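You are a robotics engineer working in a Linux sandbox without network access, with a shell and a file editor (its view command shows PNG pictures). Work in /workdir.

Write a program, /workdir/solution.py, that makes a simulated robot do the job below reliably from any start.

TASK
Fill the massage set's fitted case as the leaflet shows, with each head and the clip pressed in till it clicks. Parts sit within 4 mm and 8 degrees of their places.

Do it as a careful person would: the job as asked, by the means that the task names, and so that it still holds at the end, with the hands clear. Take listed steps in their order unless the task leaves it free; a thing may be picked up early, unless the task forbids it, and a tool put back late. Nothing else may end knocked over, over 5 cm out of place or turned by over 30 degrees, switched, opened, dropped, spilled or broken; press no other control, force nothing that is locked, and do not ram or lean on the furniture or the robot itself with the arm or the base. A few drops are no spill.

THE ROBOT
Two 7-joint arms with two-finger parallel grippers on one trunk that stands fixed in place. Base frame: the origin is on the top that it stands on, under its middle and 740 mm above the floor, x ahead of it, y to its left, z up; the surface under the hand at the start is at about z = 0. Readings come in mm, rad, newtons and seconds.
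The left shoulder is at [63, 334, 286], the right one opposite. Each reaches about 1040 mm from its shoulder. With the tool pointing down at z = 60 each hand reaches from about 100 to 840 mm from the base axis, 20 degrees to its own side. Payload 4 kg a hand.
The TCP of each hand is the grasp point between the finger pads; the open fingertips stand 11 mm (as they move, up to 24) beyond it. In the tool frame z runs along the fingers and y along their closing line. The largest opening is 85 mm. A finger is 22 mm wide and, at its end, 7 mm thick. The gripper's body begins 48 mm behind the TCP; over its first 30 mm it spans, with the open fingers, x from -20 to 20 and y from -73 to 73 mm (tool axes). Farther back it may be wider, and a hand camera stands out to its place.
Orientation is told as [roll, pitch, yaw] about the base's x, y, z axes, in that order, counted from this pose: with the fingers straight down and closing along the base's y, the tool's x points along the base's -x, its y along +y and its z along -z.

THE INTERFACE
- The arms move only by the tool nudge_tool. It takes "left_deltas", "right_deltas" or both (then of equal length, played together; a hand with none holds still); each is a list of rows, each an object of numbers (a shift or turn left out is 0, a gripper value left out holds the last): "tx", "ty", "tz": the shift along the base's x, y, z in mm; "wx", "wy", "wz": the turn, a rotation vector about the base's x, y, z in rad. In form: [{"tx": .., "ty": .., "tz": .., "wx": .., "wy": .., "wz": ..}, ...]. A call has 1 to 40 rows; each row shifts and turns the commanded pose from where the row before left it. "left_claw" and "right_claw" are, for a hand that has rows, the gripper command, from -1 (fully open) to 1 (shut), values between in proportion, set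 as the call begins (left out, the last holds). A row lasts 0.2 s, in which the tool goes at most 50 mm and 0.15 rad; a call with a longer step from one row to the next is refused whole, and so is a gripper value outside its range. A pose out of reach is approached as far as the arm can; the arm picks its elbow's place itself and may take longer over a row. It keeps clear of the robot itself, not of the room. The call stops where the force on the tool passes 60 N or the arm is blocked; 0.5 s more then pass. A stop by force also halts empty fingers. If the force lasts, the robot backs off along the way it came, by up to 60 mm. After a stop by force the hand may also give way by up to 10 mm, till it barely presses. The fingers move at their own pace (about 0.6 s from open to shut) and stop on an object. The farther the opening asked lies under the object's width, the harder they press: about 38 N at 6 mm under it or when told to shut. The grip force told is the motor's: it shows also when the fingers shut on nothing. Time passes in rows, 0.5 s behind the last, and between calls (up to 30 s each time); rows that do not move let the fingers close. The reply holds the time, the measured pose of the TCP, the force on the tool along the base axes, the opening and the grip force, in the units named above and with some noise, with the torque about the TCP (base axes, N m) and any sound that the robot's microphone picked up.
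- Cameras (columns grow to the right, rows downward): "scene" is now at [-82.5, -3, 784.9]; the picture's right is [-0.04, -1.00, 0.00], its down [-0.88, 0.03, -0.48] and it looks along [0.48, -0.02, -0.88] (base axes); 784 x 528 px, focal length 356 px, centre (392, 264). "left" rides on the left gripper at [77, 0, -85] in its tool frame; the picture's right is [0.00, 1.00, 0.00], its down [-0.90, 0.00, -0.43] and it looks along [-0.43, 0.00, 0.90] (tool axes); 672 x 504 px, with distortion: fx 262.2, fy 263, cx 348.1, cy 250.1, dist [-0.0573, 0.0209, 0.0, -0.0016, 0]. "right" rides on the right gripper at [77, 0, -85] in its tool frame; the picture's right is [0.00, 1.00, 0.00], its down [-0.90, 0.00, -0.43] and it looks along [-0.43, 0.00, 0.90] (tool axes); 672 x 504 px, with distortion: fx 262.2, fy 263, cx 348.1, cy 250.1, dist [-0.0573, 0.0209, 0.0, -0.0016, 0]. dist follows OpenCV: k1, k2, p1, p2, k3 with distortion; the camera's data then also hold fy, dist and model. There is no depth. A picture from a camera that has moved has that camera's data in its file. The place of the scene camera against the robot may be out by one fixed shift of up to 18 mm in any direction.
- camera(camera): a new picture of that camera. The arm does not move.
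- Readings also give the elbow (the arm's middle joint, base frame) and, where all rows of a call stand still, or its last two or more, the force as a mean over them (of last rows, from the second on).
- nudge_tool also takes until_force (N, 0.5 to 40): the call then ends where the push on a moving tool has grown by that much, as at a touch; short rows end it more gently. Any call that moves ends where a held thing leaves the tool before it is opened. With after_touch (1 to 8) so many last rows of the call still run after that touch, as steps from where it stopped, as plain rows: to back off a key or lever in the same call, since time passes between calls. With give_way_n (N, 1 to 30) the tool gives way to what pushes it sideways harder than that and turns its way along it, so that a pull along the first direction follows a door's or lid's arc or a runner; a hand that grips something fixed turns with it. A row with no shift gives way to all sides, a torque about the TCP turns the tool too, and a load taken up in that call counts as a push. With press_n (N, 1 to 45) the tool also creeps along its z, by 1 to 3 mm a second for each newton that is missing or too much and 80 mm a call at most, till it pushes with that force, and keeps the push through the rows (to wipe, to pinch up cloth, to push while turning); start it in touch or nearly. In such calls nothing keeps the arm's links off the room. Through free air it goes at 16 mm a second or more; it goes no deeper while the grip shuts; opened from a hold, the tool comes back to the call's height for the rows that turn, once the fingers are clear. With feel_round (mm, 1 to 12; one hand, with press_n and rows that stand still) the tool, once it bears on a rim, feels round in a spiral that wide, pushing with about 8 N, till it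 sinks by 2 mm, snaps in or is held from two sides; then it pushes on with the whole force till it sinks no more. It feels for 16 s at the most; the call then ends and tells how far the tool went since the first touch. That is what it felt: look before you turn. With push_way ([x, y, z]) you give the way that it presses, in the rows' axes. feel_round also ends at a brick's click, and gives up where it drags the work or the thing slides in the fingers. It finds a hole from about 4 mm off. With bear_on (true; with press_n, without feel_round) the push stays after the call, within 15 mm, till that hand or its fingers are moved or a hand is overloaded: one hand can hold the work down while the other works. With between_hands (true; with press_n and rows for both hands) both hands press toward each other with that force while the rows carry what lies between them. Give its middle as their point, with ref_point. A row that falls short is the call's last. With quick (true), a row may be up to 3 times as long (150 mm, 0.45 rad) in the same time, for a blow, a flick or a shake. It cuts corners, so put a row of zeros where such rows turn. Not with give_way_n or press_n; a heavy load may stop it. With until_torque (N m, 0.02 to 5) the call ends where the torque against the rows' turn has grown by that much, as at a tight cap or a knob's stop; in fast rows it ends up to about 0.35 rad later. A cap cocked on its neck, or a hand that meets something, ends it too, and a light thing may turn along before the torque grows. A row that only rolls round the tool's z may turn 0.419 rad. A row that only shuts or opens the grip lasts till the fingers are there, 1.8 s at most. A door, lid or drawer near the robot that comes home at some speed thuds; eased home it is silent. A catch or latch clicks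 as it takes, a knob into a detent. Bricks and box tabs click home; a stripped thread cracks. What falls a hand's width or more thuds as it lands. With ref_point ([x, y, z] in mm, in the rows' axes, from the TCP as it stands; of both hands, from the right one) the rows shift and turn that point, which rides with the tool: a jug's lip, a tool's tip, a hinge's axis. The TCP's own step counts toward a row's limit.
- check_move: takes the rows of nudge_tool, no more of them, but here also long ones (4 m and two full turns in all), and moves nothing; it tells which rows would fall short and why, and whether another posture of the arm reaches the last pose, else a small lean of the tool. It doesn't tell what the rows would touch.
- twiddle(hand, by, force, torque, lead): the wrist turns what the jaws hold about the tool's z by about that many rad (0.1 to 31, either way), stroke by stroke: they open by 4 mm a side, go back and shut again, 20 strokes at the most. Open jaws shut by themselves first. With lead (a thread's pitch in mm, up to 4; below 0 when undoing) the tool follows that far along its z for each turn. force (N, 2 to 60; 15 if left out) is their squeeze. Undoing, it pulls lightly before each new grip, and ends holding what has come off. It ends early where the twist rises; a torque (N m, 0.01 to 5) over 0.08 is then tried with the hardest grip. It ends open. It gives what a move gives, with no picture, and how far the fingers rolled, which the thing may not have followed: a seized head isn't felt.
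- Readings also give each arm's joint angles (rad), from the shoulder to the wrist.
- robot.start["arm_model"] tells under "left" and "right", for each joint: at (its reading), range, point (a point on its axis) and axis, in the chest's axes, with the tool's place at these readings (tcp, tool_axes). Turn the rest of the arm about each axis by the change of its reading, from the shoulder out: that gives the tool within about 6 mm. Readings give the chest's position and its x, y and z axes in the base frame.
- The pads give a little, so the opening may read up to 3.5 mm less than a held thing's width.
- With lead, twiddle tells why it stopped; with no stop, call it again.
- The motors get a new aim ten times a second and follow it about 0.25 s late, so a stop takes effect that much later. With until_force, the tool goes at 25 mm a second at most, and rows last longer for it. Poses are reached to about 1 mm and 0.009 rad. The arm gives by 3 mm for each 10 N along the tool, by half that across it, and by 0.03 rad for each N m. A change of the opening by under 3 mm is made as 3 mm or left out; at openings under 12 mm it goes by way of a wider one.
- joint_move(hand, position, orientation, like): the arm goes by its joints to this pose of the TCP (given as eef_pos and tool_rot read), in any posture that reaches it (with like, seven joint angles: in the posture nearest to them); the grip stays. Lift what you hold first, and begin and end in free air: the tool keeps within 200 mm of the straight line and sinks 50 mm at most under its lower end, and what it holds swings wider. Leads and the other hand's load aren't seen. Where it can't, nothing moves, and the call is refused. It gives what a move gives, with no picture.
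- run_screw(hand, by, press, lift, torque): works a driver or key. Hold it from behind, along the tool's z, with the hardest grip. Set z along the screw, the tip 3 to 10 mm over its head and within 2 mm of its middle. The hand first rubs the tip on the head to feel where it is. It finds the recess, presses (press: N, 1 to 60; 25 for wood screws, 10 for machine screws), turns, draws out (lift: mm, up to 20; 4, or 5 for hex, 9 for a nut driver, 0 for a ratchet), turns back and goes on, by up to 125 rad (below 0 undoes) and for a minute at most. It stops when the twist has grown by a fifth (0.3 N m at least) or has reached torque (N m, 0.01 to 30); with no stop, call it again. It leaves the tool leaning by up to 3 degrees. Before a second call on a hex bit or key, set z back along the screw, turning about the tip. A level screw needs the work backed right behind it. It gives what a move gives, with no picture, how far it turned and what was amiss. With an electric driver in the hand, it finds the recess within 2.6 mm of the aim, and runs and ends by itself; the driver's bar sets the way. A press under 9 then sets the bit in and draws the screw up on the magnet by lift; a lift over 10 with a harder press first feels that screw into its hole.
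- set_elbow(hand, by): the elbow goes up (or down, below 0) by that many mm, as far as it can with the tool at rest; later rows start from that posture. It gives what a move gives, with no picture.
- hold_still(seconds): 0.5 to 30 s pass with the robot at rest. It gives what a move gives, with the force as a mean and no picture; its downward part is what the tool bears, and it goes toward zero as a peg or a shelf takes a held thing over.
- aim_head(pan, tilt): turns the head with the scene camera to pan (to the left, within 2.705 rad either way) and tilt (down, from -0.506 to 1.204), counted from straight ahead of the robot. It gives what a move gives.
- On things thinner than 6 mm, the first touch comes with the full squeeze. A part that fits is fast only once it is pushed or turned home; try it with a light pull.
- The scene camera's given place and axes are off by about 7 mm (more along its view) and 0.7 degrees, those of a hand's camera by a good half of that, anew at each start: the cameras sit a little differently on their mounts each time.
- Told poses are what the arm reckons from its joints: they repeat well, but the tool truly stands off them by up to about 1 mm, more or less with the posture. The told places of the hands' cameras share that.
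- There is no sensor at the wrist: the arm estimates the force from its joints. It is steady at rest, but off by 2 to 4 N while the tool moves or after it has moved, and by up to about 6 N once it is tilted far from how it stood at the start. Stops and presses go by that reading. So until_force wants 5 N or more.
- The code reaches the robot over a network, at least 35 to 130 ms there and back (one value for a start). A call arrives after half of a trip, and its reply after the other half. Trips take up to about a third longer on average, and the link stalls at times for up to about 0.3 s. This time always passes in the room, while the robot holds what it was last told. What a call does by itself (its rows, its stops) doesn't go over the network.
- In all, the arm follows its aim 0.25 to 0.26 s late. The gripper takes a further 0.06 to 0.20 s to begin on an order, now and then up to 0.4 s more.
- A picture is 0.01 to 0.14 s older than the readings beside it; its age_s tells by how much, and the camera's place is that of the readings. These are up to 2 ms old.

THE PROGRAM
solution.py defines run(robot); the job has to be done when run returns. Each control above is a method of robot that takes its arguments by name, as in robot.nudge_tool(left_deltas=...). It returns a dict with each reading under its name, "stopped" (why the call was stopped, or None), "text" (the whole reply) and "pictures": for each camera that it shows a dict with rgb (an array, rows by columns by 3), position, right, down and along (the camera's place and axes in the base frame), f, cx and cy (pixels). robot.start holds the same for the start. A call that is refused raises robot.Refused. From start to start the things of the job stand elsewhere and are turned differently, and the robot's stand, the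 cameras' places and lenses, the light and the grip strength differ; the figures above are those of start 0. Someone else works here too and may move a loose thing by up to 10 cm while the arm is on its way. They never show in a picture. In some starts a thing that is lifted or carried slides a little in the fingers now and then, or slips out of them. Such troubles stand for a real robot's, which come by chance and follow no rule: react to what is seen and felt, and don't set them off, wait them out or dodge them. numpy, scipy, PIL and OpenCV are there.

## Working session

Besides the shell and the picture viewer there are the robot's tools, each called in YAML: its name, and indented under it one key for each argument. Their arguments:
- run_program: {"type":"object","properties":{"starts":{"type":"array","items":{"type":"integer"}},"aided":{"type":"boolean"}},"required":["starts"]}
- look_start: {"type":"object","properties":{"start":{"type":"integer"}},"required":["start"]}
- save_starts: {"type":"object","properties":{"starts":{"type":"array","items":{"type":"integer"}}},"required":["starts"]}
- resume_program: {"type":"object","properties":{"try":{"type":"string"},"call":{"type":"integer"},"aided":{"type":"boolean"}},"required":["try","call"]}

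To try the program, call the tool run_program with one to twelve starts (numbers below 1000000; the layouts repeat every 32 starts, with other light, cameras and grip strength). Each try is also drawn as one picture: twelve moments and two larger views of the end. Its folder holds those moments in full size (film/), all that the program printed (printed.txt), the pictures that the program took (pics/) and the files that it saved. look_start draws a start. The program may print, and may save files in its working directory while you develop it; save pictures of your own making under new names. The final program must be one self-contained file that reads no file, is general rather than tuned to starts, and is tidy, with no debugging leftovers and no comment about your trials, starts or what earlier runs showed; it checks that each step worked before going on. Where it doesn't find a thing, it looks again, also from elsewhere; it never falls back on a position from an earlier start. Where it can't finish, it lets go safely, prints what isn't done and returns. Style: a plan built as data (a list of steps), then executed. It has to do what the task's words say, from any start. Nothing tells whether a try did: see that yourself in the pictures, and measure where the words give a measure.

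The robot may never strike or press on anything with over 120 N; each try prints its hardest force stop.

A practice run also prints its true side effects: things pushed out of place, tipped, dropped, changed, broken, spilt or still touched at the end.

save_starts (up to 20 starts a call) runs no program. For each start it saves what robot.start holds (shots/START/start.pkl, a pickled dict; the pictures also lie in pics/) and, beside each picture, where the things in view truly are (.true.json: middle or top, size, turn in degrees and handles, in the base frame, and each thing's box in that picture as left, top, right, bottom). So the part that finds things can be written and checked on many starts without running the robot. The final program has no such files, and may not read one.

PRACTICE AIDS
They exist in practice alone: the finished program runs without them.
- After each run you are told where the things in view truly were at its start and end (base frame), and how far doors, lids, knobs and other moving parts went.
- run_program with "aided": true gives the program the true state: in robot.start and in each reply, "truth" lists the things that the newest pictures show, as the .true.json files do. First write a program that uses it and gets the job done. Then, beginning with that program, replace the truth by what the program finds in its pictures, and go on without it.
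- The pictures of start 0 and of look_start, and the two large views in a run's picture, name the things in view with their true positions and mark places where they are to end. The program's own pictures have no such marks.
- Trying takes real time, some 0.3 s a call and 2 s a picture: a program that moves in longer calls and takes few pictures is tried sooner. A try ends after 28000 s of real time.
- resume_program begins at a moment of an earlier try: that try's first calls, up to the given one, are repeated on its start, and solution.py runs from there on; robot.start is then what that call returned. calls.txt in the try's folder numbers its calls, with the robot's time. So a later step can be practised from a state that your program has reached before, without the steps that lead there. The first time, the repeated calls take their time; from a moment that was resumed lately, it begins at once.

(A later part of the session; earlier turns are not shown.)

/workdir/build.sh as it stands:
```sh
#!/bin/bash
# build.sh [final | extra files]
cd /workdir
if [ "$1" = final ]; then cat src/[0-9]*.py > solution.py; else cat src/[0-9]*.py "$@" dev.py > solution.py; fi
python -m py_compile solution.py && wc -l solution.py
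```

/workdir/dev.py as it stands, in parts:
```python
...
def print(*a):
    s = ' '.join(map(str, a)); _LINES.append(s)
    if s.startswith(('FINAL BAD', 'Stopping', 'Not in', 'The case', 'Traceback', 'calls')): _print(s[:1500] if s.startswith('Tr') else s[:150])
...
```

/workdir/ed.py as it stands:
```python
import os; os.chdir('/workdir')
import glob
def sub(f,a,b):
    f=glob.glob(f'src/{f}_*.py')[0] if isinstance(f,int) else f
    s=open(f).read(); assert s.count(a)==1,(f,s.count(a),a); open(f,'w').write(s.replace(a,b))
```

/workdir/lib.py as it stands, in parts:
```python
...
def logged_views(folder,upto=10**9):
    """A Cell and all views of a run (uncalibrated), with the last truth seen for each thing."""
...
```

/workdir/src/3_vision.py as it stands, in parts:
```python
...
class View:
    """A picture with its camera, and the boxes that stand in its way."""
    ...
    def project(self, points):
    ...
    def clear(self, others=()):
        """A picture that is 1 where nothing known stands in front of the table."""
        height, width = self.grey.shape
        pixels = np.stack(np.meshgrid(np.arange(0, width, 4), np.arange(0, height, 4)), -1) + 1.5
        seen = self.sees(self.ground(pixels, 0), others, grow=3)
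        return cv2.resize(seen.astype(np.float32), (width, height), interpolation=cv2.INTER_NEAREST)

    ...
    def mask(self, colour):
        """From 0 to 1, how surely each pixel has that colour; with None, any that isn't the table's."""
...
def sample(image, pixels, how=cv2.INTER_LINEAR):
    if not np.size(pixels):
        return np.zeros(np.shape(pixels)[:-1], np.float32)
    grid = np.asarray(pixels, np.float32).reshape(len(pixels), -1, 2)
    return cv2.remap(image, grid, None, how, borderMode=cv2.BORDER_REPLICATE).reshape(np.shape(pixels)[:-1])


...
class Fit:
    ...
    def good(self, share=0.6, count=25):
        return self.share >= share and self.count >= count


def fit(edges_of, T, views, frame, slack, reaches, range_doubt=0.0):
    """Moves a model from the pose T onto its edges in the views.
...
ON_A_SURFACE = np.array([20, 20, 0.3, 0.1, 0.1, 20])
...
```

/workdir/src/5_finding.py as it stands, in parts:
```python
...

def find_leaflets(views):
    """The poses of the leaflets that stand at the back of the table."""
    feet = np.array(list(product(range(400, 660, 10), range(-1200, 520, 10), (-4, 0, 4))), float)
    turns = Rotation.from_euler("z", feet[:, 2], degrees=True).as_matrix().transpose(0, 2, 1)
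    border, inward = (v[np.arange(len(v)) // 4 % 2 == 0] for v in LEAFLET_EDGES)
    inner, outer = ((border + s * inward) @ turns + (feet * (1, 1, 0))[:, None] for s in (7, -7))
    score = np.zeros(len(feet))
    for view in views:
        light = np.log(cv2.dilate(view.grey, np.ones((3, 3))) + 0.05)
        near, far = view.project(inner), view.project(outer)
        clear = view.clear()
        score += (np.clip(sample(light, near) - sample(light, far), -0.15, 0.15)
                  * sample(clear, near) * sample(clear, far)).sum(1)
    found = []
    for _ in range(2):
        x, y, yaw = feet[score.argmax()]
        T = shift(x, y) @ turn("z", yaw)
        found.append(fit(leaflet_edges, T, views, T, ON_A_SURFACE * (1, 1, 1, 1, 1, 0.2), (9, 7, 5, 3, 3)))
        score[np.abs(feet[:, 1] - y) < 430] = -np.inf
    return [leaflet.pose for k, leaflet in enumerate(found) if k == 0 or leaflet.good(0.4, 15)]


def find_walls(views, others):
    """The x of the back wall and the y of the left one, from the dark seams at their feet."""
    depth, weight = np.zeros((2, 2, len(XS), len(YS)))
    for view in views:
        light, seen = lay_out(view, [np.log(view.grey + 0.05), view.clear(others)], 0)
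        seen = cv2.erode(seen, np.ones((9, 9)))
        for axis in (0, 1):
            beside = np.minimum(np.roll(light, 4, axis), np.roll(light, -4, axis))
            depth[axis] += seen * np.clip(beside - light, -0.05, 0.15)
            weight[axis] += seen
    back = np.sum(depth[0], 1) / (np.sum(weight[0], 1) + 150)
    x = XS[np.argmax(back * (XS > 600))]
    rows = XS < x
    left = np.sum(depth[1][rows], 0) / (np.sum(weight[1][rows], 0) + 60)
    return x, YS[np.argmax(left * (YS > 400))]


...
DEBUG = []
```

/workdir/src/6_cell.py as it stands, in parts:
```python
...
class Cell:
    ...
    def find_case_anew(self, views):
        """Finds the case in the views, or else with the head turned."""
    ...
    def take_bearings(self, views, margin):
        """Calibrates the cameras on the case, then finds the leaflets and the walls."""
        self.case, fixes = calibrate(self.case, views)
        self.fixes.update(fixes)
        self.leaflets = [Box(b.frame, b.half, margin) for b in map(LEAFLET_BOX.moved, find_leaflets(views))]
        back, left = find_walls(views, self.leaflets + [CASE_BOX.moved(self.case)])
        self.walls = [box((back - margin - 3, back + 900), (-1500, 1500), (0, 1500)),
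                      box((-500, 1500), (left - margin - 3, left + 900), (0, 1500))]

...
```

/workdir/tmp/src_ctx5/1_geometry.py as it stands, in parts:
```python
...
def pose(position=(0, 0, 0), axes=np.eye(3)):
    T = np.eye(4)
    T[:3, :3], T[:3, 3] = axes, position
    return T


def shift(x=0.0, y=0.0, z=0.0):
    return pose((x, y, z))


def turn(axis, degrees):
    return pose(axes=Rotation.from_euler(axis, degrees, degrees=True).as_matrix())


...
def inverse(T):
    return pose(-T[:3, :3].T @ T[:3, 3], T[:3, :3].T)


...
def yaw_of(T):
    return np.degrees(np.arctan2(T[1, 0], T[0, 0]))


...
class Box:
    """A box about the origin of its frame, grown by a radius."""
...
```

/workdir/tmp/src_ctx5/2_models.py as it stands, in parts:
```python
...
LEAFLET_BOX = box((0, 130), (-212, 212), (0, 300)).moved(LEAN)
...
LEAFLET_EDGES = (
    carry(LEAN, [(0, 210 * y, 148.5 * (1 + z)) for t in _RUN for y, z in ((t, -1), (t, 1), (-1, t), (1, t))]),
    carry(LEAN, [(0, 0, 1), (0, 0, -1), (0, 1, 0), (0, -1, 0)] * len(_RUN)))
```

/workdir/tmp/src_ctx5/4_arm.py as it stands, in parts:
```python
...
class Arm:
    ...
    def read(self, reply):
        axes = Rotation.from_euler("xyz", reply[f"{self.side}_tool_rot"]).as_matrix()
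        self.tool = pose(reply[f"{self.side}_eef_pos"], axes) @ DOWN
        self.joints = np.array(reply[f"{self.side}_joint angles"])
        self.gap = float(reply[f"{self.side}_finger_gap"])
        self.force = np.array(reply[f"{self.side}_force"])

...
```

View /workdir/tmp/a.png

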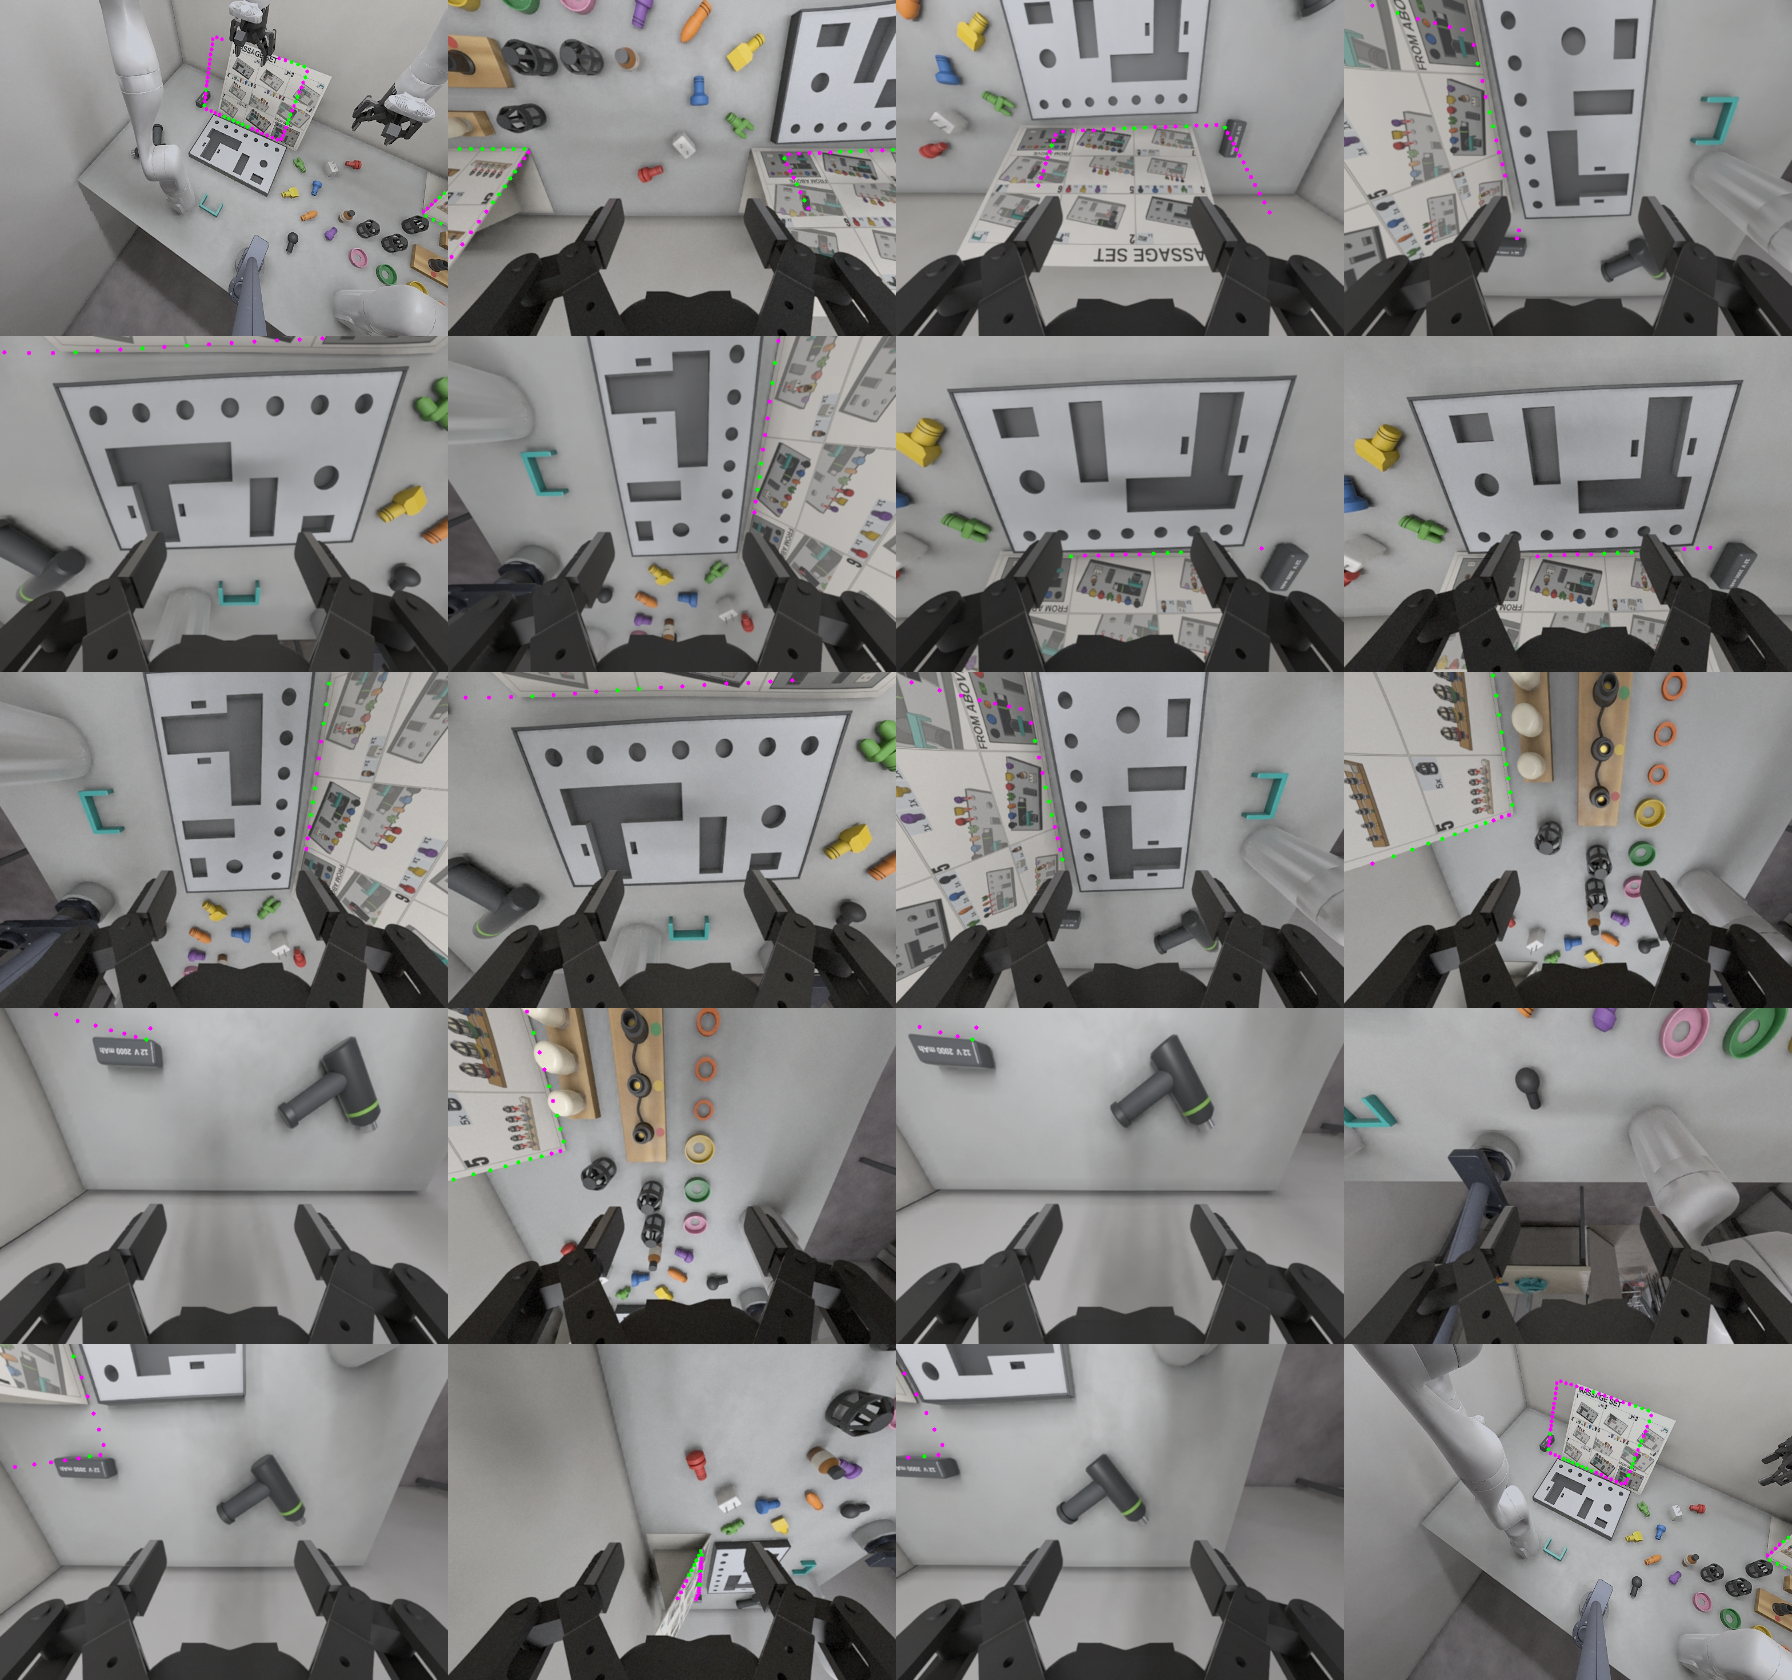

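```bash
cd /workdir && python - <<'E'
from ed import sub
sub(5,'''    found = []
    for _ in range(2):
        x, y, yaw = feet[score.argmax()]
        T = shift(x, y) @ turn("z", yaw)
        found.append(fit(leaflet_edges, T, views, T, ON_A_SURFACE * (1, 1, 1, 1, 1, 0.2), (9, 7, 5, 3, 3)))
        score[np.abs(feet[:, 1] - y) < 430] = -np.inf
''','''    found = []
    for _ in range(2):
        fits, untried = [], score.copy()
        for _ in range(8):
            x, y, yaw = feet[untried.argmax()]
            untried[np.hypot(feet[:, 0] - x, feet[:, 1] - y) < 25] = -np.inf
            T = shift(x, y) @ turn("z", yaw)
            fits.append(fit(leaflet_edges, T, views, T, ON_A_SURFACE * (1, 1, 1, 1, 1, 0.2), (9, 7, 5, 3, 3)))
        DEBUG.append(fits)
        found.append(max(fits, key=lambda leaflet: leaflet.share * leaflet.count))
        score[np.abs(feet[:, 1] - found[-1].pose[1, 3]) < 430] = -np.inf
''')
E
cat > t_leaf.py <<'E'
from t_find3 import *
import gc
for f in sys.argv[1:]:
    c,V,T=logged_views(f,45); k=[i for i,v in enumerate(V) if v.camera=='scene'][1]+1; V=V[:k]; t=T['leaflet']
    c.case=c.find_case_anew([v for v in V if v.camera=='scene'])[0]; out=[]
    for W in (V[:3],V[:11],V):
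        DEBUG.clear(); t0=time.time(); c.take_bearings(W,0)
        err=lambda l:(l.pose[:2,3]-t['centre'][:2]+(90,0))
        fits=[l for F in DEBUG for l in F]; key=lambda l:l.share*l.count
        ch=min((max(F,key=key) for F in DEBUG),key=lambda l:np.linalg.norm(err(l))); F=[F for F in DEBUG if any(l is ch for l in F)][0]
        wrong=[l for l in F if 20<np.linalg.norm(err(l))<400]; w=max(wrong,key=key) if wrong else None
        o=[max(G,key=key) for G in DEBUG if G is not F][0]
        out.append(f"first{err(F[0]).round()} best{err(ch).round()} {yaw_of(ch.pose)-t['yaw']-90:.0f} {ch.share:.2f}/{ch.count}"+(f' w {w.share:.2f}/{w.count}' if w else '')+f' o{o.pose[:2,3].round()}{o.share:.2f}')
    print(f[2:],' | '.join(out),'walls',c.walls[0].frame[0,3]-c.walls[0].half[0],c.walls[1].frame[1,3]-c.walls[1].half[1],flush=True); View.mask.cache_clear(); gc.collect()
E
(python t_leaf.py 021_start38 021_start35 021_start37 021_start39 021_start43 021_start52 020_start19 020_start32 020_start45 020_start47 020_start48 020_start50 017_start4 > tmp/s1.txt 2>&1 &
python t_leaf.py 018_start10 019_start11 018_start12 019_start13 018_start14 017_start17 019_start20 018_start21 018_start2 018_start9 017_start8 016_start6 016_start7 > tmp/s2.txt 2>&1; wait); cat tmp/s1.txt tmp/s2.txt | sed 's/  */ /g; s/\. / /g; s/\.\]/]/g'
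```

```text
1_start38 first[-5 2] best[-5 2] 0 0.79/96 w 0.43/42 o[ 508 -721]0.79 | first[ 0 130] best[ 0 130] -0 0.60/138 w 0.60/138 o[ 509 -143]0.19 | first[ 2 82] best[-0 -1] -0 0.80/253 w 0.52/191 o[ 493 -721]0.71 walls 697.0 793.0
1_start35 first[-6 2] best[-6 2] -0 0.84/99 w 0.55/60 o[ 552 -774]0.95 | first[-1 4] best[-1 4] -0 0.89/160 w 0.67/122 o[ 616 -317]0.20 | first[-2 4] best[-2 4] -0 0.82/233 w 0.52/146 o[ 558 -773]0.62 walls 745.0 741.0
1_start37 first[-2 -4] best[-2 -4] -0 0.86/85 w 0.58/52 o[ 558 -820]0.88 | first[-2 -5] best[-2 -5] -0 0.91/185 w 0.70/155 o[ 549 -821]0.83 | first[-2 -5] best[-2 -5] -0 0.81/268 w 0.53/196 o[ 540 -819]0.64 walls 745.0 689.0
1_start39 first[-3 -3] best[-3 -3] -0 0.89/79 w 0.51/45 o[ 540 -1070]0.77 | first[-2 -5] best[-2 -5] 0 0.94/148 w 0.71/114 o[ 543 -1073]0.76 | first[-2 -5] best[-2 -5] 0 0.88/216 w 0.57/160 o[ 542 -1073]0.76 walls 745.0 441.0
1_start43 first[-2 2] best[-2 2] -0 0.88/83 w 0.51/53 o[ 563 -823]0.78 | first[-2 1] best[-2 1] -0 0.89/166 w 0.60/109 o[ 559 -823]0.78 | first[-2 1] best[-2 1] -0 0.87/266 w 0.53/157 o[ 546 -820]0.69 walls 745.0 689.0
1_start52 first[-2 -4] best[-2 -4] -0 0.88/75 w 0.48/46 o[ 540 -971]0.64 | first[-2 -4] best[-2 -4] -0 0.86/143 w 0.68/132 o[ 480 -612]0.20 | first[-2 -4] best[-2 -4] -0 0.79/203 w 0.58/163 o[ 502 -750]0.21 walls 745.0 537.0
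0_start19 first[-2 3] best[-2 3] 1 0.83/97 w 0.49/54 o[ 564 -769]0.79 | first[-3 1] best[-3 1] 0 0.90/196 w 0.70/154 o[ 560 -772]0.79 | first[-3 1] best[-3 1] 0 0.87/260 w 0.61/187 o[ 541 -768]0.63 walls 741.0 741.0
0_start32 first[-8 5] best[-8 5] 0 0.73/83 w 0.40/45 o[ 552 -1059]0.55 | first[-2 5] best[-2 5] 0 0.80/138 w 0.59/103 o[ 554 -1066]0.53 | first[-3 4] best[-3 4] 0 0.81/216 w 0.47/138 o[ 556 -1068]0.65 walls 745.0 441.0
0_start45 first[-0 -3] best[-0 -3] -0 0.85/83 w 0.50/51 o[ 537 -869]0.94 | first[-1 -2] best[-1 -2] 0 0.90/161 w 0.66/129 o[ 398 -420]0.23 | first[-0 -3] best[-0 -3] -0 0.78/248 w 0.55/172 o[ 423 -670]0.29 walls 745.0 641.0
0_start47 first[-4 1] best[-4 1] -0 0.87/79 w 0.53/52 o[ 557 -772]0.84 | first[-3 1] best[-3 1] -0 0.93/176 w 0.70/146 o[ 557 -773]0.84 | first[-2 0] best[-2 0] -0 0.87/245 w 0.59/174 o[ 541 -770]0.67 walls 745.0 741.0
0_start48 first[-6 2] best[-6 2] -0 0.87/108 w 0.57/60 o[ 553 -875]0.93 | first[-3 4] best[-3 4] 0 0.92/192 w 0.65/128 o[ 555 -873]0.92 | first[-3 4] best[-3 4] 0 0.87/278 w 0.56/188 o[ 554 -873]0.80 walls 745.0 641.0
0_start50 first[-5 -6] best[-5 -6] 0 0.83/93 w 0.50/52 o[ 500 -822]0.73 | first[-3 -3] best[-3 -3] 0 0.91/182 w 0.62/139 o[ 502 -819]0.70 | first[-3 -3] best[-3 -3] 0 0.87/263 w 0.56/164 o[ 509 -822]0.61 walls 697.0 693.0
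7_start4 first[-2 -3] best[-2 -3] -0 0.88/84 w 0.52/54 o[ 544 -770]0.80 | first[-2 -3] best[-2 -3] -0 0.91/179 w 0.70/148 o[ 547 -770]0.77 | first[-2 -3] best[-2 -3] -0 0.82/271 w 0.52/174 o[ 544 -771]0.64 walls 745.0 741.0
8_start10 first[ 1 -0] best[ 1 -0] 0 0.88/92 w 0.48/49 o[ 558 -822]0.76 | first[-2 -2] best[-2 -2] 0 0.88/175 w 0.62/114 o[ 573 -830]0.72 | first[-2 -2] best[-2 -2] 1 0.83/262 w 0.56/155 o[ 543 -821]0.59 walls 745.0 693.0
9_start11 first[ 0 -0] best[ 0 -0] -0 0.86/89 w 0.49/52 o[ 560 -824]0.79 | first[-1 0] best[-1 0] -0 0.89/178 w 0.58/111 o[ 555 -823]0.77 | first[-1 0] best[-1 0] -0 0.87/268 w 0.50/142 o[ 543 -820]0.84 walls 745.0 689.0
8_start12 first[-2 -1] best[-2 -1] 0 0.90/89 w 0.50/50 o[ 553 -871]0.84 | first[ -9 132] best[-3 -1] -0 0.81/167 w 0.63/136 o[ 552 -870]0.75 | first[-3 -1] best[-3 -1] -0 0.78/255 w 0.51/160 o[ 551 -870]0.70 walls 745.0 641.0
9_start13 first[-5 -4] best[-5 -4] 0 0.78/95 w 0.41/50 o[ 558 -904]0.55 | first[-1 -3] best[-1 -3] 0 0.86/169 w 0.64/130 o[ 558 -883]0.57 | first[-1 -3] best[-1 -3] -0 0.72/234 w 0.50/159 o[ 541 -870]0.62 walls 745.0 641.0
8_start14 first[-2 1] best[-2 1] -0 0.77/98 w 0.48/46 o[ 552 -768]0.80 | first[-2 0] best[-2 0] -0 0.78/166 w 0.57/95 o[ 551 -769]0.80 | first[-2 -0] best[-2 -0] -0 0.77/236 w 0.44/119 o[ 539 -770]0.63 walls 745.0 741.0
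7_start17 first[-6 5] best[-6 5] 0 0.86/89 w 0.50/53 o[ 563 -878]0.70 | first[-1 6] best[-1 6] 0 0.90/162 w 0.66/118 o[ 550 -870]0.78 | first[-2 6] best[-2 6] 1 0.81/244 w 0.50/161 o[ 554 -872]0.72 walls 741.0 641.0
9_start20 first[-3 -3] best[-3 -3] 0 0.87/82 w 0.52/48 o[ 422 -726]0.39 | first[-2 -4] best[-2 -4] -0 0.89/147 w 0.66/132 o[ 422 -578]0.23 | first[-2 -4] best[-2 -4] -0 0.80/219 w 0.52/159 o[ 522 -658]0.15 walls 745.0 537.0
8_start21 first[-4 2] best[-4 2] -0 0.81/88 w 0.54/60 o[ 546 -871]0.78 | first[-3 1] best[-3 1] -0 0.89/180 w 0.69/149 o[ 561 -877]0.82 | first[-2 2] best[-2 2] -0 0.79/271 w 0.55/189 o[ 554 -873]0.74 walls 745.0 641.0
8_start2 first[-2 2] best[-2 2] -0 0.81/107 w 0.39/53 o[ 510 -821]0.87 | first[-2 4] best[-2 4] -1 0.64/164 w 0.52/122 o[ 507 -820]0.87 | first[-2 3] best[-2 3] -0 0.75/277 w 0.32/123 o[ 495 -820]0.79 walls 693.0 693.0
8_start9 first[-5 -2] best[-5 -2] -0 0.86/95 w 0.56/56 o[ 546 -824]0.94 | first[-3 0] best[-3 0] 0 0.91/186 w 0.79/153 o[ 555 -822]0.94 | first[-3 0] best[-3 0] 0 0.87/242 w 0.67/188 o[ 551 -821]0.69 walls 745.0 693.0
7_start8 first[-2 -4] best[-2 -4] -0 0.81/95 w 0.47/55 o[ 507 -717]0.74 | first[-3 -7] best[-3 -7] -0 0.87/205 w 0.64/141 o[ 499 -718]0.72 | first[-3 -7] best[-3 -7] -0 0.81/292 w 0.50/177 o[ 494 -719]0.60 walls 697.0 797.0
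6_start6 first[-7 0] best[-7 0] -0 0.88/90 w 0.46/43 o[ 497 -722]0.81 | first[-4 0] best[-4 0] -0 0.92/182 w 0.55/118 o[ 501 -722]0.77 | first[-4 0] best[-4 0] -0 0.89/255 w 0.45/154 o[ 494 -721]0.75 walls 693.0 793.0
6_start7 first[-2 -2] best[-2 -2] 0 0.82/94 w 0.45/53 o[ 544 -1070]0.95 | first[-3 -4] best[-3 -4] 0 0.90/174 w 0.66/133 o[ 394 -978]0.34 | first[-3 -4] best[-3 -4] 0 0.89/230 w 0.56/150 o[ 401 -592]0.18 walls 745.0 441.0
```

```bash
cd /workdir && python - <<'E'
from ed import sub
s=open('src/5_finding.py').read(); a=s.index('def find_leaflets'); b=s.index('def find_walls')
new='''def find_leaflets(views, earlier):
    """The poses of the leaflets that stand at the back of the table; the `earlier` ones are tried too."""
    feet = np.array(list(product(range(400, 660, 10), range(-1200, 520, 10), (-4, 0, 4))), float)
    turns = Rotation.from_euler("z", feet[:, 2], degrees=True).as_matrix().transpose(0, 2, 1)
    border, inward = (v[np.arange(len(v)) // 4 % 2 == 0] for v in LEAFLET_EDGES)
    inner, outer = ((border + s * inward) @ turns + (feet * (1, 1, 0))[:, None] for s in (7, -7))
    contrast, seen = 0, 1
    for view in views:
        light, clear = np.log(cv2.dilate(view.grey, np.ones((3, 3))) + 0.05), view.clear()
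        near, far = view.project(inner), view.project(outer)
        both = sample(clear, near) * sample(clear, far)
        contrast, seen = contrast + both * np.clip(sample(light, near) - sample(light, far), -0.15, 0.15), seen + both
    found = []
    for _ in range(2):
        def vacant(y):
            return np.all([np.abs(y - leaflet.pose[1, 3]) > 430 for leaflet in found], 0)
        score, guesses = (contrast / seen).sum(1) + 10 * vacant(feet[:, 1]), [T for T in earlier if vacant(T[1, 3])]
        for _ in range(6):
            x, y, yaw = feet[score.argmax()]
            score[np.hypot(feet[:, 0] - x, feet[:, 1] - y) < 25] = -np.inf
            guesses.append(shift(x, y) @ turn("z", yaw))
        slack = ON_A_SURFACE * (1, 1, 1, 1, 1, 0.2)
        fits = [fit(leaflet_edges, T, views, T, slack, (9, 7, 5, 3, 3)) for T in guesses]
        DEBUG.append(fits)
        found.append(max(fits, key=lambda leaflet: leaflet.share * leaflet.count))
    return [leaflet.pose for k, leaflet in enumerate(found) if k == 0 or leaflet.good(0.4, 15)]


'''
open('src/5_finding.py','w').write(s[:a]+new+s[b:])
sub(6,'''        self.leaflets = [Box(b.frame, b.half, margin) for b in map(LEAFLET_BOX.moved, find_leaflets(views))]
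''','''        feet = find_leaflets(views, [b.frame @ inverse(LEAFLET_BOX.frame) for b in self.leaflets])
        self.leaflets = [Box(foot @ LEAFLET_BOX.frame, LEAFLET_BOX.half, margin) for foot in feet]
''')
E
sed -i 's/first{err(F\[0\]).round()}/first{err(F[-6]).round()}/' t_leaf.py
(python t_leaf.py 021_start38 021_start35 021_start37 021_start39 021_start43 021_start52 020_start19 020_start32 020_start45 020_start47 020_start48 020_start50 017_start4 > tmp/s1.txt 2>&1 &
python t_leaf.py 018_start10 019_start11 018_start12 019_start13 018_start14 017_start17 019_start20 018_start21 018_start2 018_start9 017_start8 016_start6 016_start7 > tmp/s2.txt 2>&1; wait); cat tmp/s1.txt tmp/s2.txt | sed 's/  */ /g; s/\. / /g; s/\.\]/]/g; s/ w [0-9./]*//g' | cut -c1-230
```

```text
1_start38 first[-5 2] best[-5 2] 0 0.79/96 o[ 508 -721]0.79 | first[-2 -1] best[-2 -1] -0 0.90/193 o[ 506 -724]0.80 | first[-0 -1] best[-2 -0] -0 0.82/264 o[ 493 -721]0.71 walls 697.0 793.0
1_start35 first[-6 2] best[-6 2] -0 0.84/99 o[ 615 -314]0.17 | first[-1 4] best[-1 4] -0 0.89/160 o[ 561 -773]1.00 | first[-2 4] best[-2 4] -0 0.82/233 o[ 558 -773]0.62 walls 745.0 741.0
1_start37 first[-2 -4] best[-2 -4] -0 0.86/85 o[ 558 -820]0.88 | first[-2 -5] best[-2 -5] -0 0.91/185 o[ 559 -821]0.88 | first[-2 -5] best[-2 -5] -0 0.81/268 o[ 556 -822]0.67 walls 745.0 689.0
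1_start39 first[-3 -3] best[-3 -3] -0 0.89/79 o[ 540 -1070]0.77 | first[-2 -5] best[-2 -5] 0 0.94/148 o[ 543 -1073]0.77 | first[-2 -5] best[-2 -5] 0 0.88/217 o[ 542 -1073]0.76 walls 745.0 441.0
1_start43 first[-2 2] best[-2 2] -0 0.88/83 o[ 563 -823]0.78 | first[-2 1] best[-2 1] -0 0.89/166 o[ 556 -823]0.82 | first[-2 1] best[-2 1] -0 0.88/267 o[ 549 -821]0.72 walls 745.0 689.0
1_start52 first[-2 -4] best[-2 -4] -0 0.88/75 o[ 540 -971]0.64 | first[-2 -4] best[-4 -4] 0 0.94/168 o[ 542 -971]0.61 | first[-4 -5] best[-4 -5] 0 0.89/240 o[ 561 -972]0.62 walls 745.0 537.0
0_start19 first[-2 3] best[-2 3] 1 0.83/97 o[ 564 -769]0.79 | first[-3 1] best[-3 1] 0 0.90/196 o[ 560 -772]0.79 | first[-3 1] best[-3 1] 0 0.87/260 o[ 556 -771]0.66 walls 741.0 741.0
0_start32 first[-8 5] best[-8 5] 0 0.73/83 o[ 552 -1059]0.55 | first[-2 5] best[-2 5] 0 0.80/139 o[ 554 -1066]0.53 | first[-3 4] best[-3 4] 0 0.83/223 o[ 556 -1068]0.65 walls 745.0 441.0
0_start45 first[-0 -3] best[-0 -3] -0 0.85/83 o[ 537 -869]0.94 | first[-1 -2] best[-2 -3] 0 0.92/177 o[ 543 -873]0.94 | first[-0 -3] best[-2 -3] 0 0.84/276 o[ 543 -874]0.73 walls 745.0 641.0
0_start47 first[-4 1] best[-4 1] -0 0.87/79 o[ 557 -772]0.84 | first[-3 1] best[-3 1] -0 0.94/177 o[ 557 -773]0.84 | first[-2 0] best[-2 0] -0 0.87/245 o[ 541 -770]0.67 walls 745.0 741.0
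0_start48 first[-6 2] best[-6 2] -0 0.87/108 o[ 553 -875]0.93 | first[-3 4] best[-3 4] -0 0.92/193 o[ 557 -874]0.92 | first[-3 4] best[-3 4] 0 0.87/278 o[ 554 -873]0.80 walls 745.0 641.0
0_start50 first[-5 -6] best[-5 -6] 0 0.83/93 o[ 522 -830]0.77 | first[-3 -3] best[-3 -3] 0 0.91/181 o[ 511 -821]0.78 | first[-3 -3] best[-3 -3] 0 0.90/273 o[ 509 -822]0.61 walls 697.0 693.0
7_start4 first[-2 -3] best[-2 -3] -0 0.88/84 o[ 552 -773]0.80 | first[-2 -3] best[-2 -3] -0 0.92/181 o[ 552 -772]0.76 | first[-2 -3] best[-2 -3] -0 0.83/276 o[ 557 -774]0.61 walls 745.0 741.0
8_start10 first[ 1 -0] best[ 1 -0] 0 0.88/92 o[ 558 -822]0.76 | first[-2 -2] best[-2 -1] 0 0.89/177 o[ 558 -823]0.79 | first[-2 -2] best[-3 -1] 1 0.85/264 o[ 551 -821]0.68 walls 745.0 693.0
9_start11 first[ 0 -0] best[ 0 -0] -0 0.86/89 o[ 560 -824]0.79 | first[-1 0] best[-1 0] -0 0.87/175 o[ 557 -823]0.79 | first[-1 0] best[-1 0] -0 0.86/266 o[ 543 -821]0.84 walls 745.0 689.0
8_start12 first[-2 -1] best[-2 -1] 0 0.90/89 o[ 553 -871]0.84 | first[-3 -1] best[-4 -1] 0 0.93/195 o[ 549 -871]0.81 | first[-3 -1] best[-4 -1] -0 0.88/289 o[ 550 -870]0.73 walls 745.0 641.0
9_start13 first[-5 -4] best[-5 -4] 0 0.78/95 o[ 558 -904]0.55 | first[-1 -3] best[-2 -3] 0 0.89/179 o[ 555 -901]0.56 | first[-2 -3] best[-2 -3] 0 0.81/270 o[ 556 -871]0.55 walls 745.0 641.0
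8_start14 first[-2 1] best[-2 1] -0 0.77/98 o[ 556 -768]0.86 | first[-2 0] best[-2 0] 0 0.78/166 o[ 553 -769]0.86 | first[-2 -0] best[-2 -0] 0 0.79/242 o[ 539 -769]0.63 walls 745.0 741.0
7_start17 first[-6 5] best[-6 5] 0 0.86/89 o[ 563 -878]0.70 | first[-1 6] best[-2 6] 0 0.90/162 o[ 553 -871]0.78 | first[-1 6] best[-2 6] 1 0.81/242 o[ 554 -872]0.72 walls 741.0 641.0
9_start20 first[-3 -3] best[-3 -3] 0 0.87/82 o[ 422 -726]0.39 | first[-2 -4] best[-3 -4] 0 0.93/167 o[ 548 -974]0.73 | first[-3 -5] best[-3 -5] 0 0.86/244 o[ 548 -973]0.74 walls 745.0 537.0
8_start21 first[-4 2] best[-4 2] -0 0.81/88 o[ 546 -871]0.78 | first[-3 2] best[-3 2] -0 0.90/182 o[ 561 -877]0.82 | first[-2 2] best[-2 2] -0 0.79/271 o[ 554 -873]0.74 walls 745.0 641.0
8_start2 first[ 7 -4] best[ 7 -4] 4 0.42/55 o[ 510 -821]0.87 | first[5 1] best[5 1] 2 0.44/108 o[ 508 -820]0.87 | first[6 0] best[3 1] 2 0.50/179 o[ 495 -820]0.79 walls 693.0 693.0
8_start9 first[-5 -2] best[-5 -2] -0 0.86/95 o[ 546 -824]0.94 | first[-3 0] best[-3 0] 0 0.91/186 o[ 555 -822]0.94 | first[-3 0] best[-3 0] 0 0.87/242 o[ 551 -821]0.69 walls 745.0 693.0
7_start8 first[-2 -4] best[-2 -4] -0 0.81/95 o[ 516 -720]0.70 | first[-3 -7] best[-3 -7] -0 0.87/205 o[ 506 -720]0.77 | first[-3 -7] best[-3 -7] -0 0.81/293 o[ 504 -720]0.69 walls 697.0 797.0
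6_start6 first[-7 0] best[-7 0] -0 0.88/90 o[ 497 -722]0.81 | first[-4 0] best[-4 0] -0 0.92/182 o[ 501 -722]0.77 | first[-1 -1] best[-4 0] -0 0.89/254 o[ 492 -720]0.84 walls 693.0 793.0
6_start7 first[-2 -2] best[-2 -2] 0 0.82/94 o[ 544 -1070]0.95 | first[-3 -4] best[-3 -4] 0 0.90/174 o[ 545 -1072]0.95 | first[-3 -4] best[-3 -4] 0 0.89/230 o[ 543 -1072]0.93 walls 745.0 441.0
```

```bash
cd /workdir && python - <<'E'
from ed import sub
sub(5,'(-4, 0, 4))), float)','(-3, 0, 3))), float)')
sub(5,'''        for _ in range(6):
            x, y, yaw = feet[score.argmax()]
            score[np.hypot(feet[:, 0] - x, feet[:, 1] - y) < 25] = -np.inf
''','''        for _ in range(9):
            x, y, yaw = feet[score.argmax()]
            score[(np.abs(feet - (x, y, yaw)) < (15, 25, 1)).all(1)] = -np.inf
''')
E
sed -i 's/F\[-6\]/F[-9]/' t_leaf.py
(python t_leaf.py 021_start38 021_start35 021_start37 021_start39 021_start43 021_start52 020_start19 020_start32 020_start45 020_start47 020_start48 020_start50 017_start4 > tmp/s1.txt 2>&1 &
python t_leaf.py 018_start10 019_start11 018_start12 019_start13 018_start14 017_start17 019_start20 018_start21 018_start2 018_start9 017_start8 016_start6 016_start7 > tmp/s2.txt 2>&1; wait); cat tmp/s1.txt tmp/s2.txt | sed 's/  */ /g; s/\. / /g; s/\.\]/]/g; s/ w [0-9./]*//g; s/first\[[^]]*\] best//g; s/walls.*//' | cut -c1-230
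```

```text
1_start38 [-5 2] 0 0.79/96 o[ 505 -721]0.79 | [-2 -1] -0 0.90/193 o[ 505 -724]0.83 | [-2 -0] -0 0.82/264 o[ 493 -721]0.71 
1_start35 [-6 2] -0 0.85/100 o[ 615 -314]0.17 | [-1 4] -0 0.88/159 o[ 560 -773]1.00 | [-2 4] -0 0.82/235 o[ 540 -769]0.68 
1_start37 [-2 -4] -0 0.86/85 o[ 550 -820]0.83 | [-2 -5] -0 0.91/185 o[ 554 -821]0.88 | [-2 -5] -0 0.82/272 o[ 540 -819]0.68 
1_start39 [-3 -3] -0 0.89/79 o[ 540 -1071]0.85 | [-2 -5] 0 0.94/148 o[ 543 -1074]0.77 | [-2 -5] 0 0.88/216 o[ 542 -1073]0.76 
1_start43 [-2 2] -0 0.89/84 o[ 558 -822]0.80 | [-2 1] -0 0.89/166 o[ 558 -823]0.82 | [-2 1] -0 0.88/267 o[ 544 -820]0.71 
1_start52 [-2 -4] -0 0.88/75 o[ 540 -971]0.64 | [-4 -4] 0 0.94/169 o[ 542 -971]0.61 | [-4 -5] 0 0.89/240 o[ 543 -972]0.63 
0_start19 [-2 3] 1 0.83/97 o[ 559 -768]0.82 | [-3 1] 0 0.90/196 o[ 556 -770]0.82 | [-3 1] 0 0.87/260 o[ 555 -771]0.68 
0_start32 [-8 5] 0 0.74/84 o[ 517 -1025]0.47 | [-3 5] 0 0.83/143 o[ 515 -1024]0.49 | [-3 4] 0 0.84/224 o[ 555 -1070]0.65 
0_start45 [-0 -3] -0 0.86/84 o[ 537 -869]0.94 | [-2 -3] 0 0.93/178 o[ 543 -873]0.94 | [-2 -3] 0 0.83/275 o[ 543 -874]0.73 
0_start47 [-4 1] -0 0.87/79 o[ 548 -770]0.86 | [-3 1] -0 0.94/177 o[ 556 -773]0.84 | [-2 0] -0 0.87/245 o[ 541 -770]0.67 
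0_start48 [-6 2] 0 0.88/109 o[ 552 -875]0.93 | [-3 4] 0 0.92/193 o[ 552 -872]0.93 | [-3 4] 0 0.87/278 o[ 555 -872]0.78 
0_start50 [-5 -6] 0 0.84/94 o[ 503 -823]0.81 | [-3 -3] 0 0.91/181 o[ 502 -820]0.73 | [-3 -3] 0 0.89/272 o[ 508 -822]0.61 
7_start4 [-2 -3] -0 0.88/84 o[ 543 -770]0.84 | [-2 -3] -0 0.92/181 o[ 554 -773]0.78 | [-2 -3] -0 0.83/276 o[ 544 -771]0.64 
8_start10 [ 1 -0] 0 0.89/93 o[ 559 -822]0.80 | [-2 -1] 0 0.89/177 o[ 558 -823]0.79 | [-3 -1] 1 0.85/264 o[ 552 -822]0.68 
9_start11 [ 0 -0] -0 0.86/89 o[ 560 -824]0.79 | [-1 -0] -0 0.88/177 o[ 557 -823]0.79 | [-1 -0] -0 0.87/266 o[ 543 -821]0.84 
8_start12 [-2 -1] 0 0.91/90 o[ 551 -871]0.88 | [-4 -1] 0 0.93/195 o[ 556 -870]0.82 | [-4 -1] -0 0.88/289 o[ 546 -870]0.74 
9_start13 [-5 -4] 0 0.76/93 o[ 521 -854]0.53 | [-2 -3] 0 0.89/178 o[ 557 -882]0.58 | [-2 -3] 0 0.81/270 o[ 543 -870]0.68 
8_start14 [-2 1] -0 0.77/98 o[ 550 -768]0.80 | [-2 0] 0 0.78/166 o[ 546 -770]0.80 | [-2 -0] 0 0.79/242 o[ 544 -771]0.73 
7_start17 [-5 5] 0 0.87/90 o[ 551 -873]0.72 | [-2 6] 0 0.91/163 o[ 551 -870]0.80 | [-2 6] 1 0.81/243 o[ 552 -872]0.73 
9_start20 [-3 -3] 0 0.87/82 o[ 422 -726]0.39 | [-3 -4] 0 0.93/168 o[ 423 -724]0.40 | [-3 -5] 0 0.85/242 o[ 548 -972]0.74 
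8_start21 [-4 2] -0 0.81/88 o[ 558 -877]0.84 | [-3 2] -0 0.90/182 o[ 557 -875]0.87 | [-2 2] -0 0.79/270 o[ 554 -874]0.74 
8_start2 [-3 2] 0 0.81/107 o[ 510 -821]0.87 | [-3 3] 0 0.88/223 o[ 509 -821]0.89 | [-3 3] 0 0.85/312 o[ 494 -820]0.79 
8_start9 [-4 -2] -0 0.86/96 o[ 546 -824]0.94 | [-3 0] 0 0.91/186 o[ 555 -822]0.94 | [-3 0] 0 0.87/244 o[ 544 -820]0.73 
7_start8 [-2 -4] -0 0.81/96 o[ 508 -717]0.77 | [-3 -7] -0 0.87/204 o[ 505 -719]0.77 | [-3 -7] -0 0.81/292 o[ 496 -719]0.74 
6_start6 [-7 0] -0 0.88/90 o[ 494 -722]0.81 | [-4 0] -0 0.92/182 o[ 501 -722]0.81 | [-4 0] -0 0.89/254 o[ 492 -720]0.84 
6_start7 [-2 -2] -0 0.83/96 o[ 544 -1070]0.95 | [-3 -4] 0 0.90/175 o[ 544 -1072]0.95 | [-3 -4] 0 0.90/231 o[ 543 -1072]0.93 
```

```bash
cd /workdir && python - <<'E'
from ed import sub
sub(5,'leaflet.good(0.4, 15)','leaflet.good(0.45, 15)')
E
cat > b.sh <<'E'
#!/bin/bash
python /workdir/brief.py "$@" | grep -v "^   [a-z]*\[[0-9]*: [LR][0-9]* x \(refused \)\?[LR][0-9]* \(refused \)\?\(snap \)\?b[0-9.]* \(round[^ ]* \)\?\(snap \)\?p24$" | grep -v "^   calls"
E
chmod +x b.sh; ./build.sh; du -sh runs; df -h /workdir | tail -1
```

```text
2025 solution.py
2.9G	runs
/dev/vda        252G  4.4G   77G   6% /
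```

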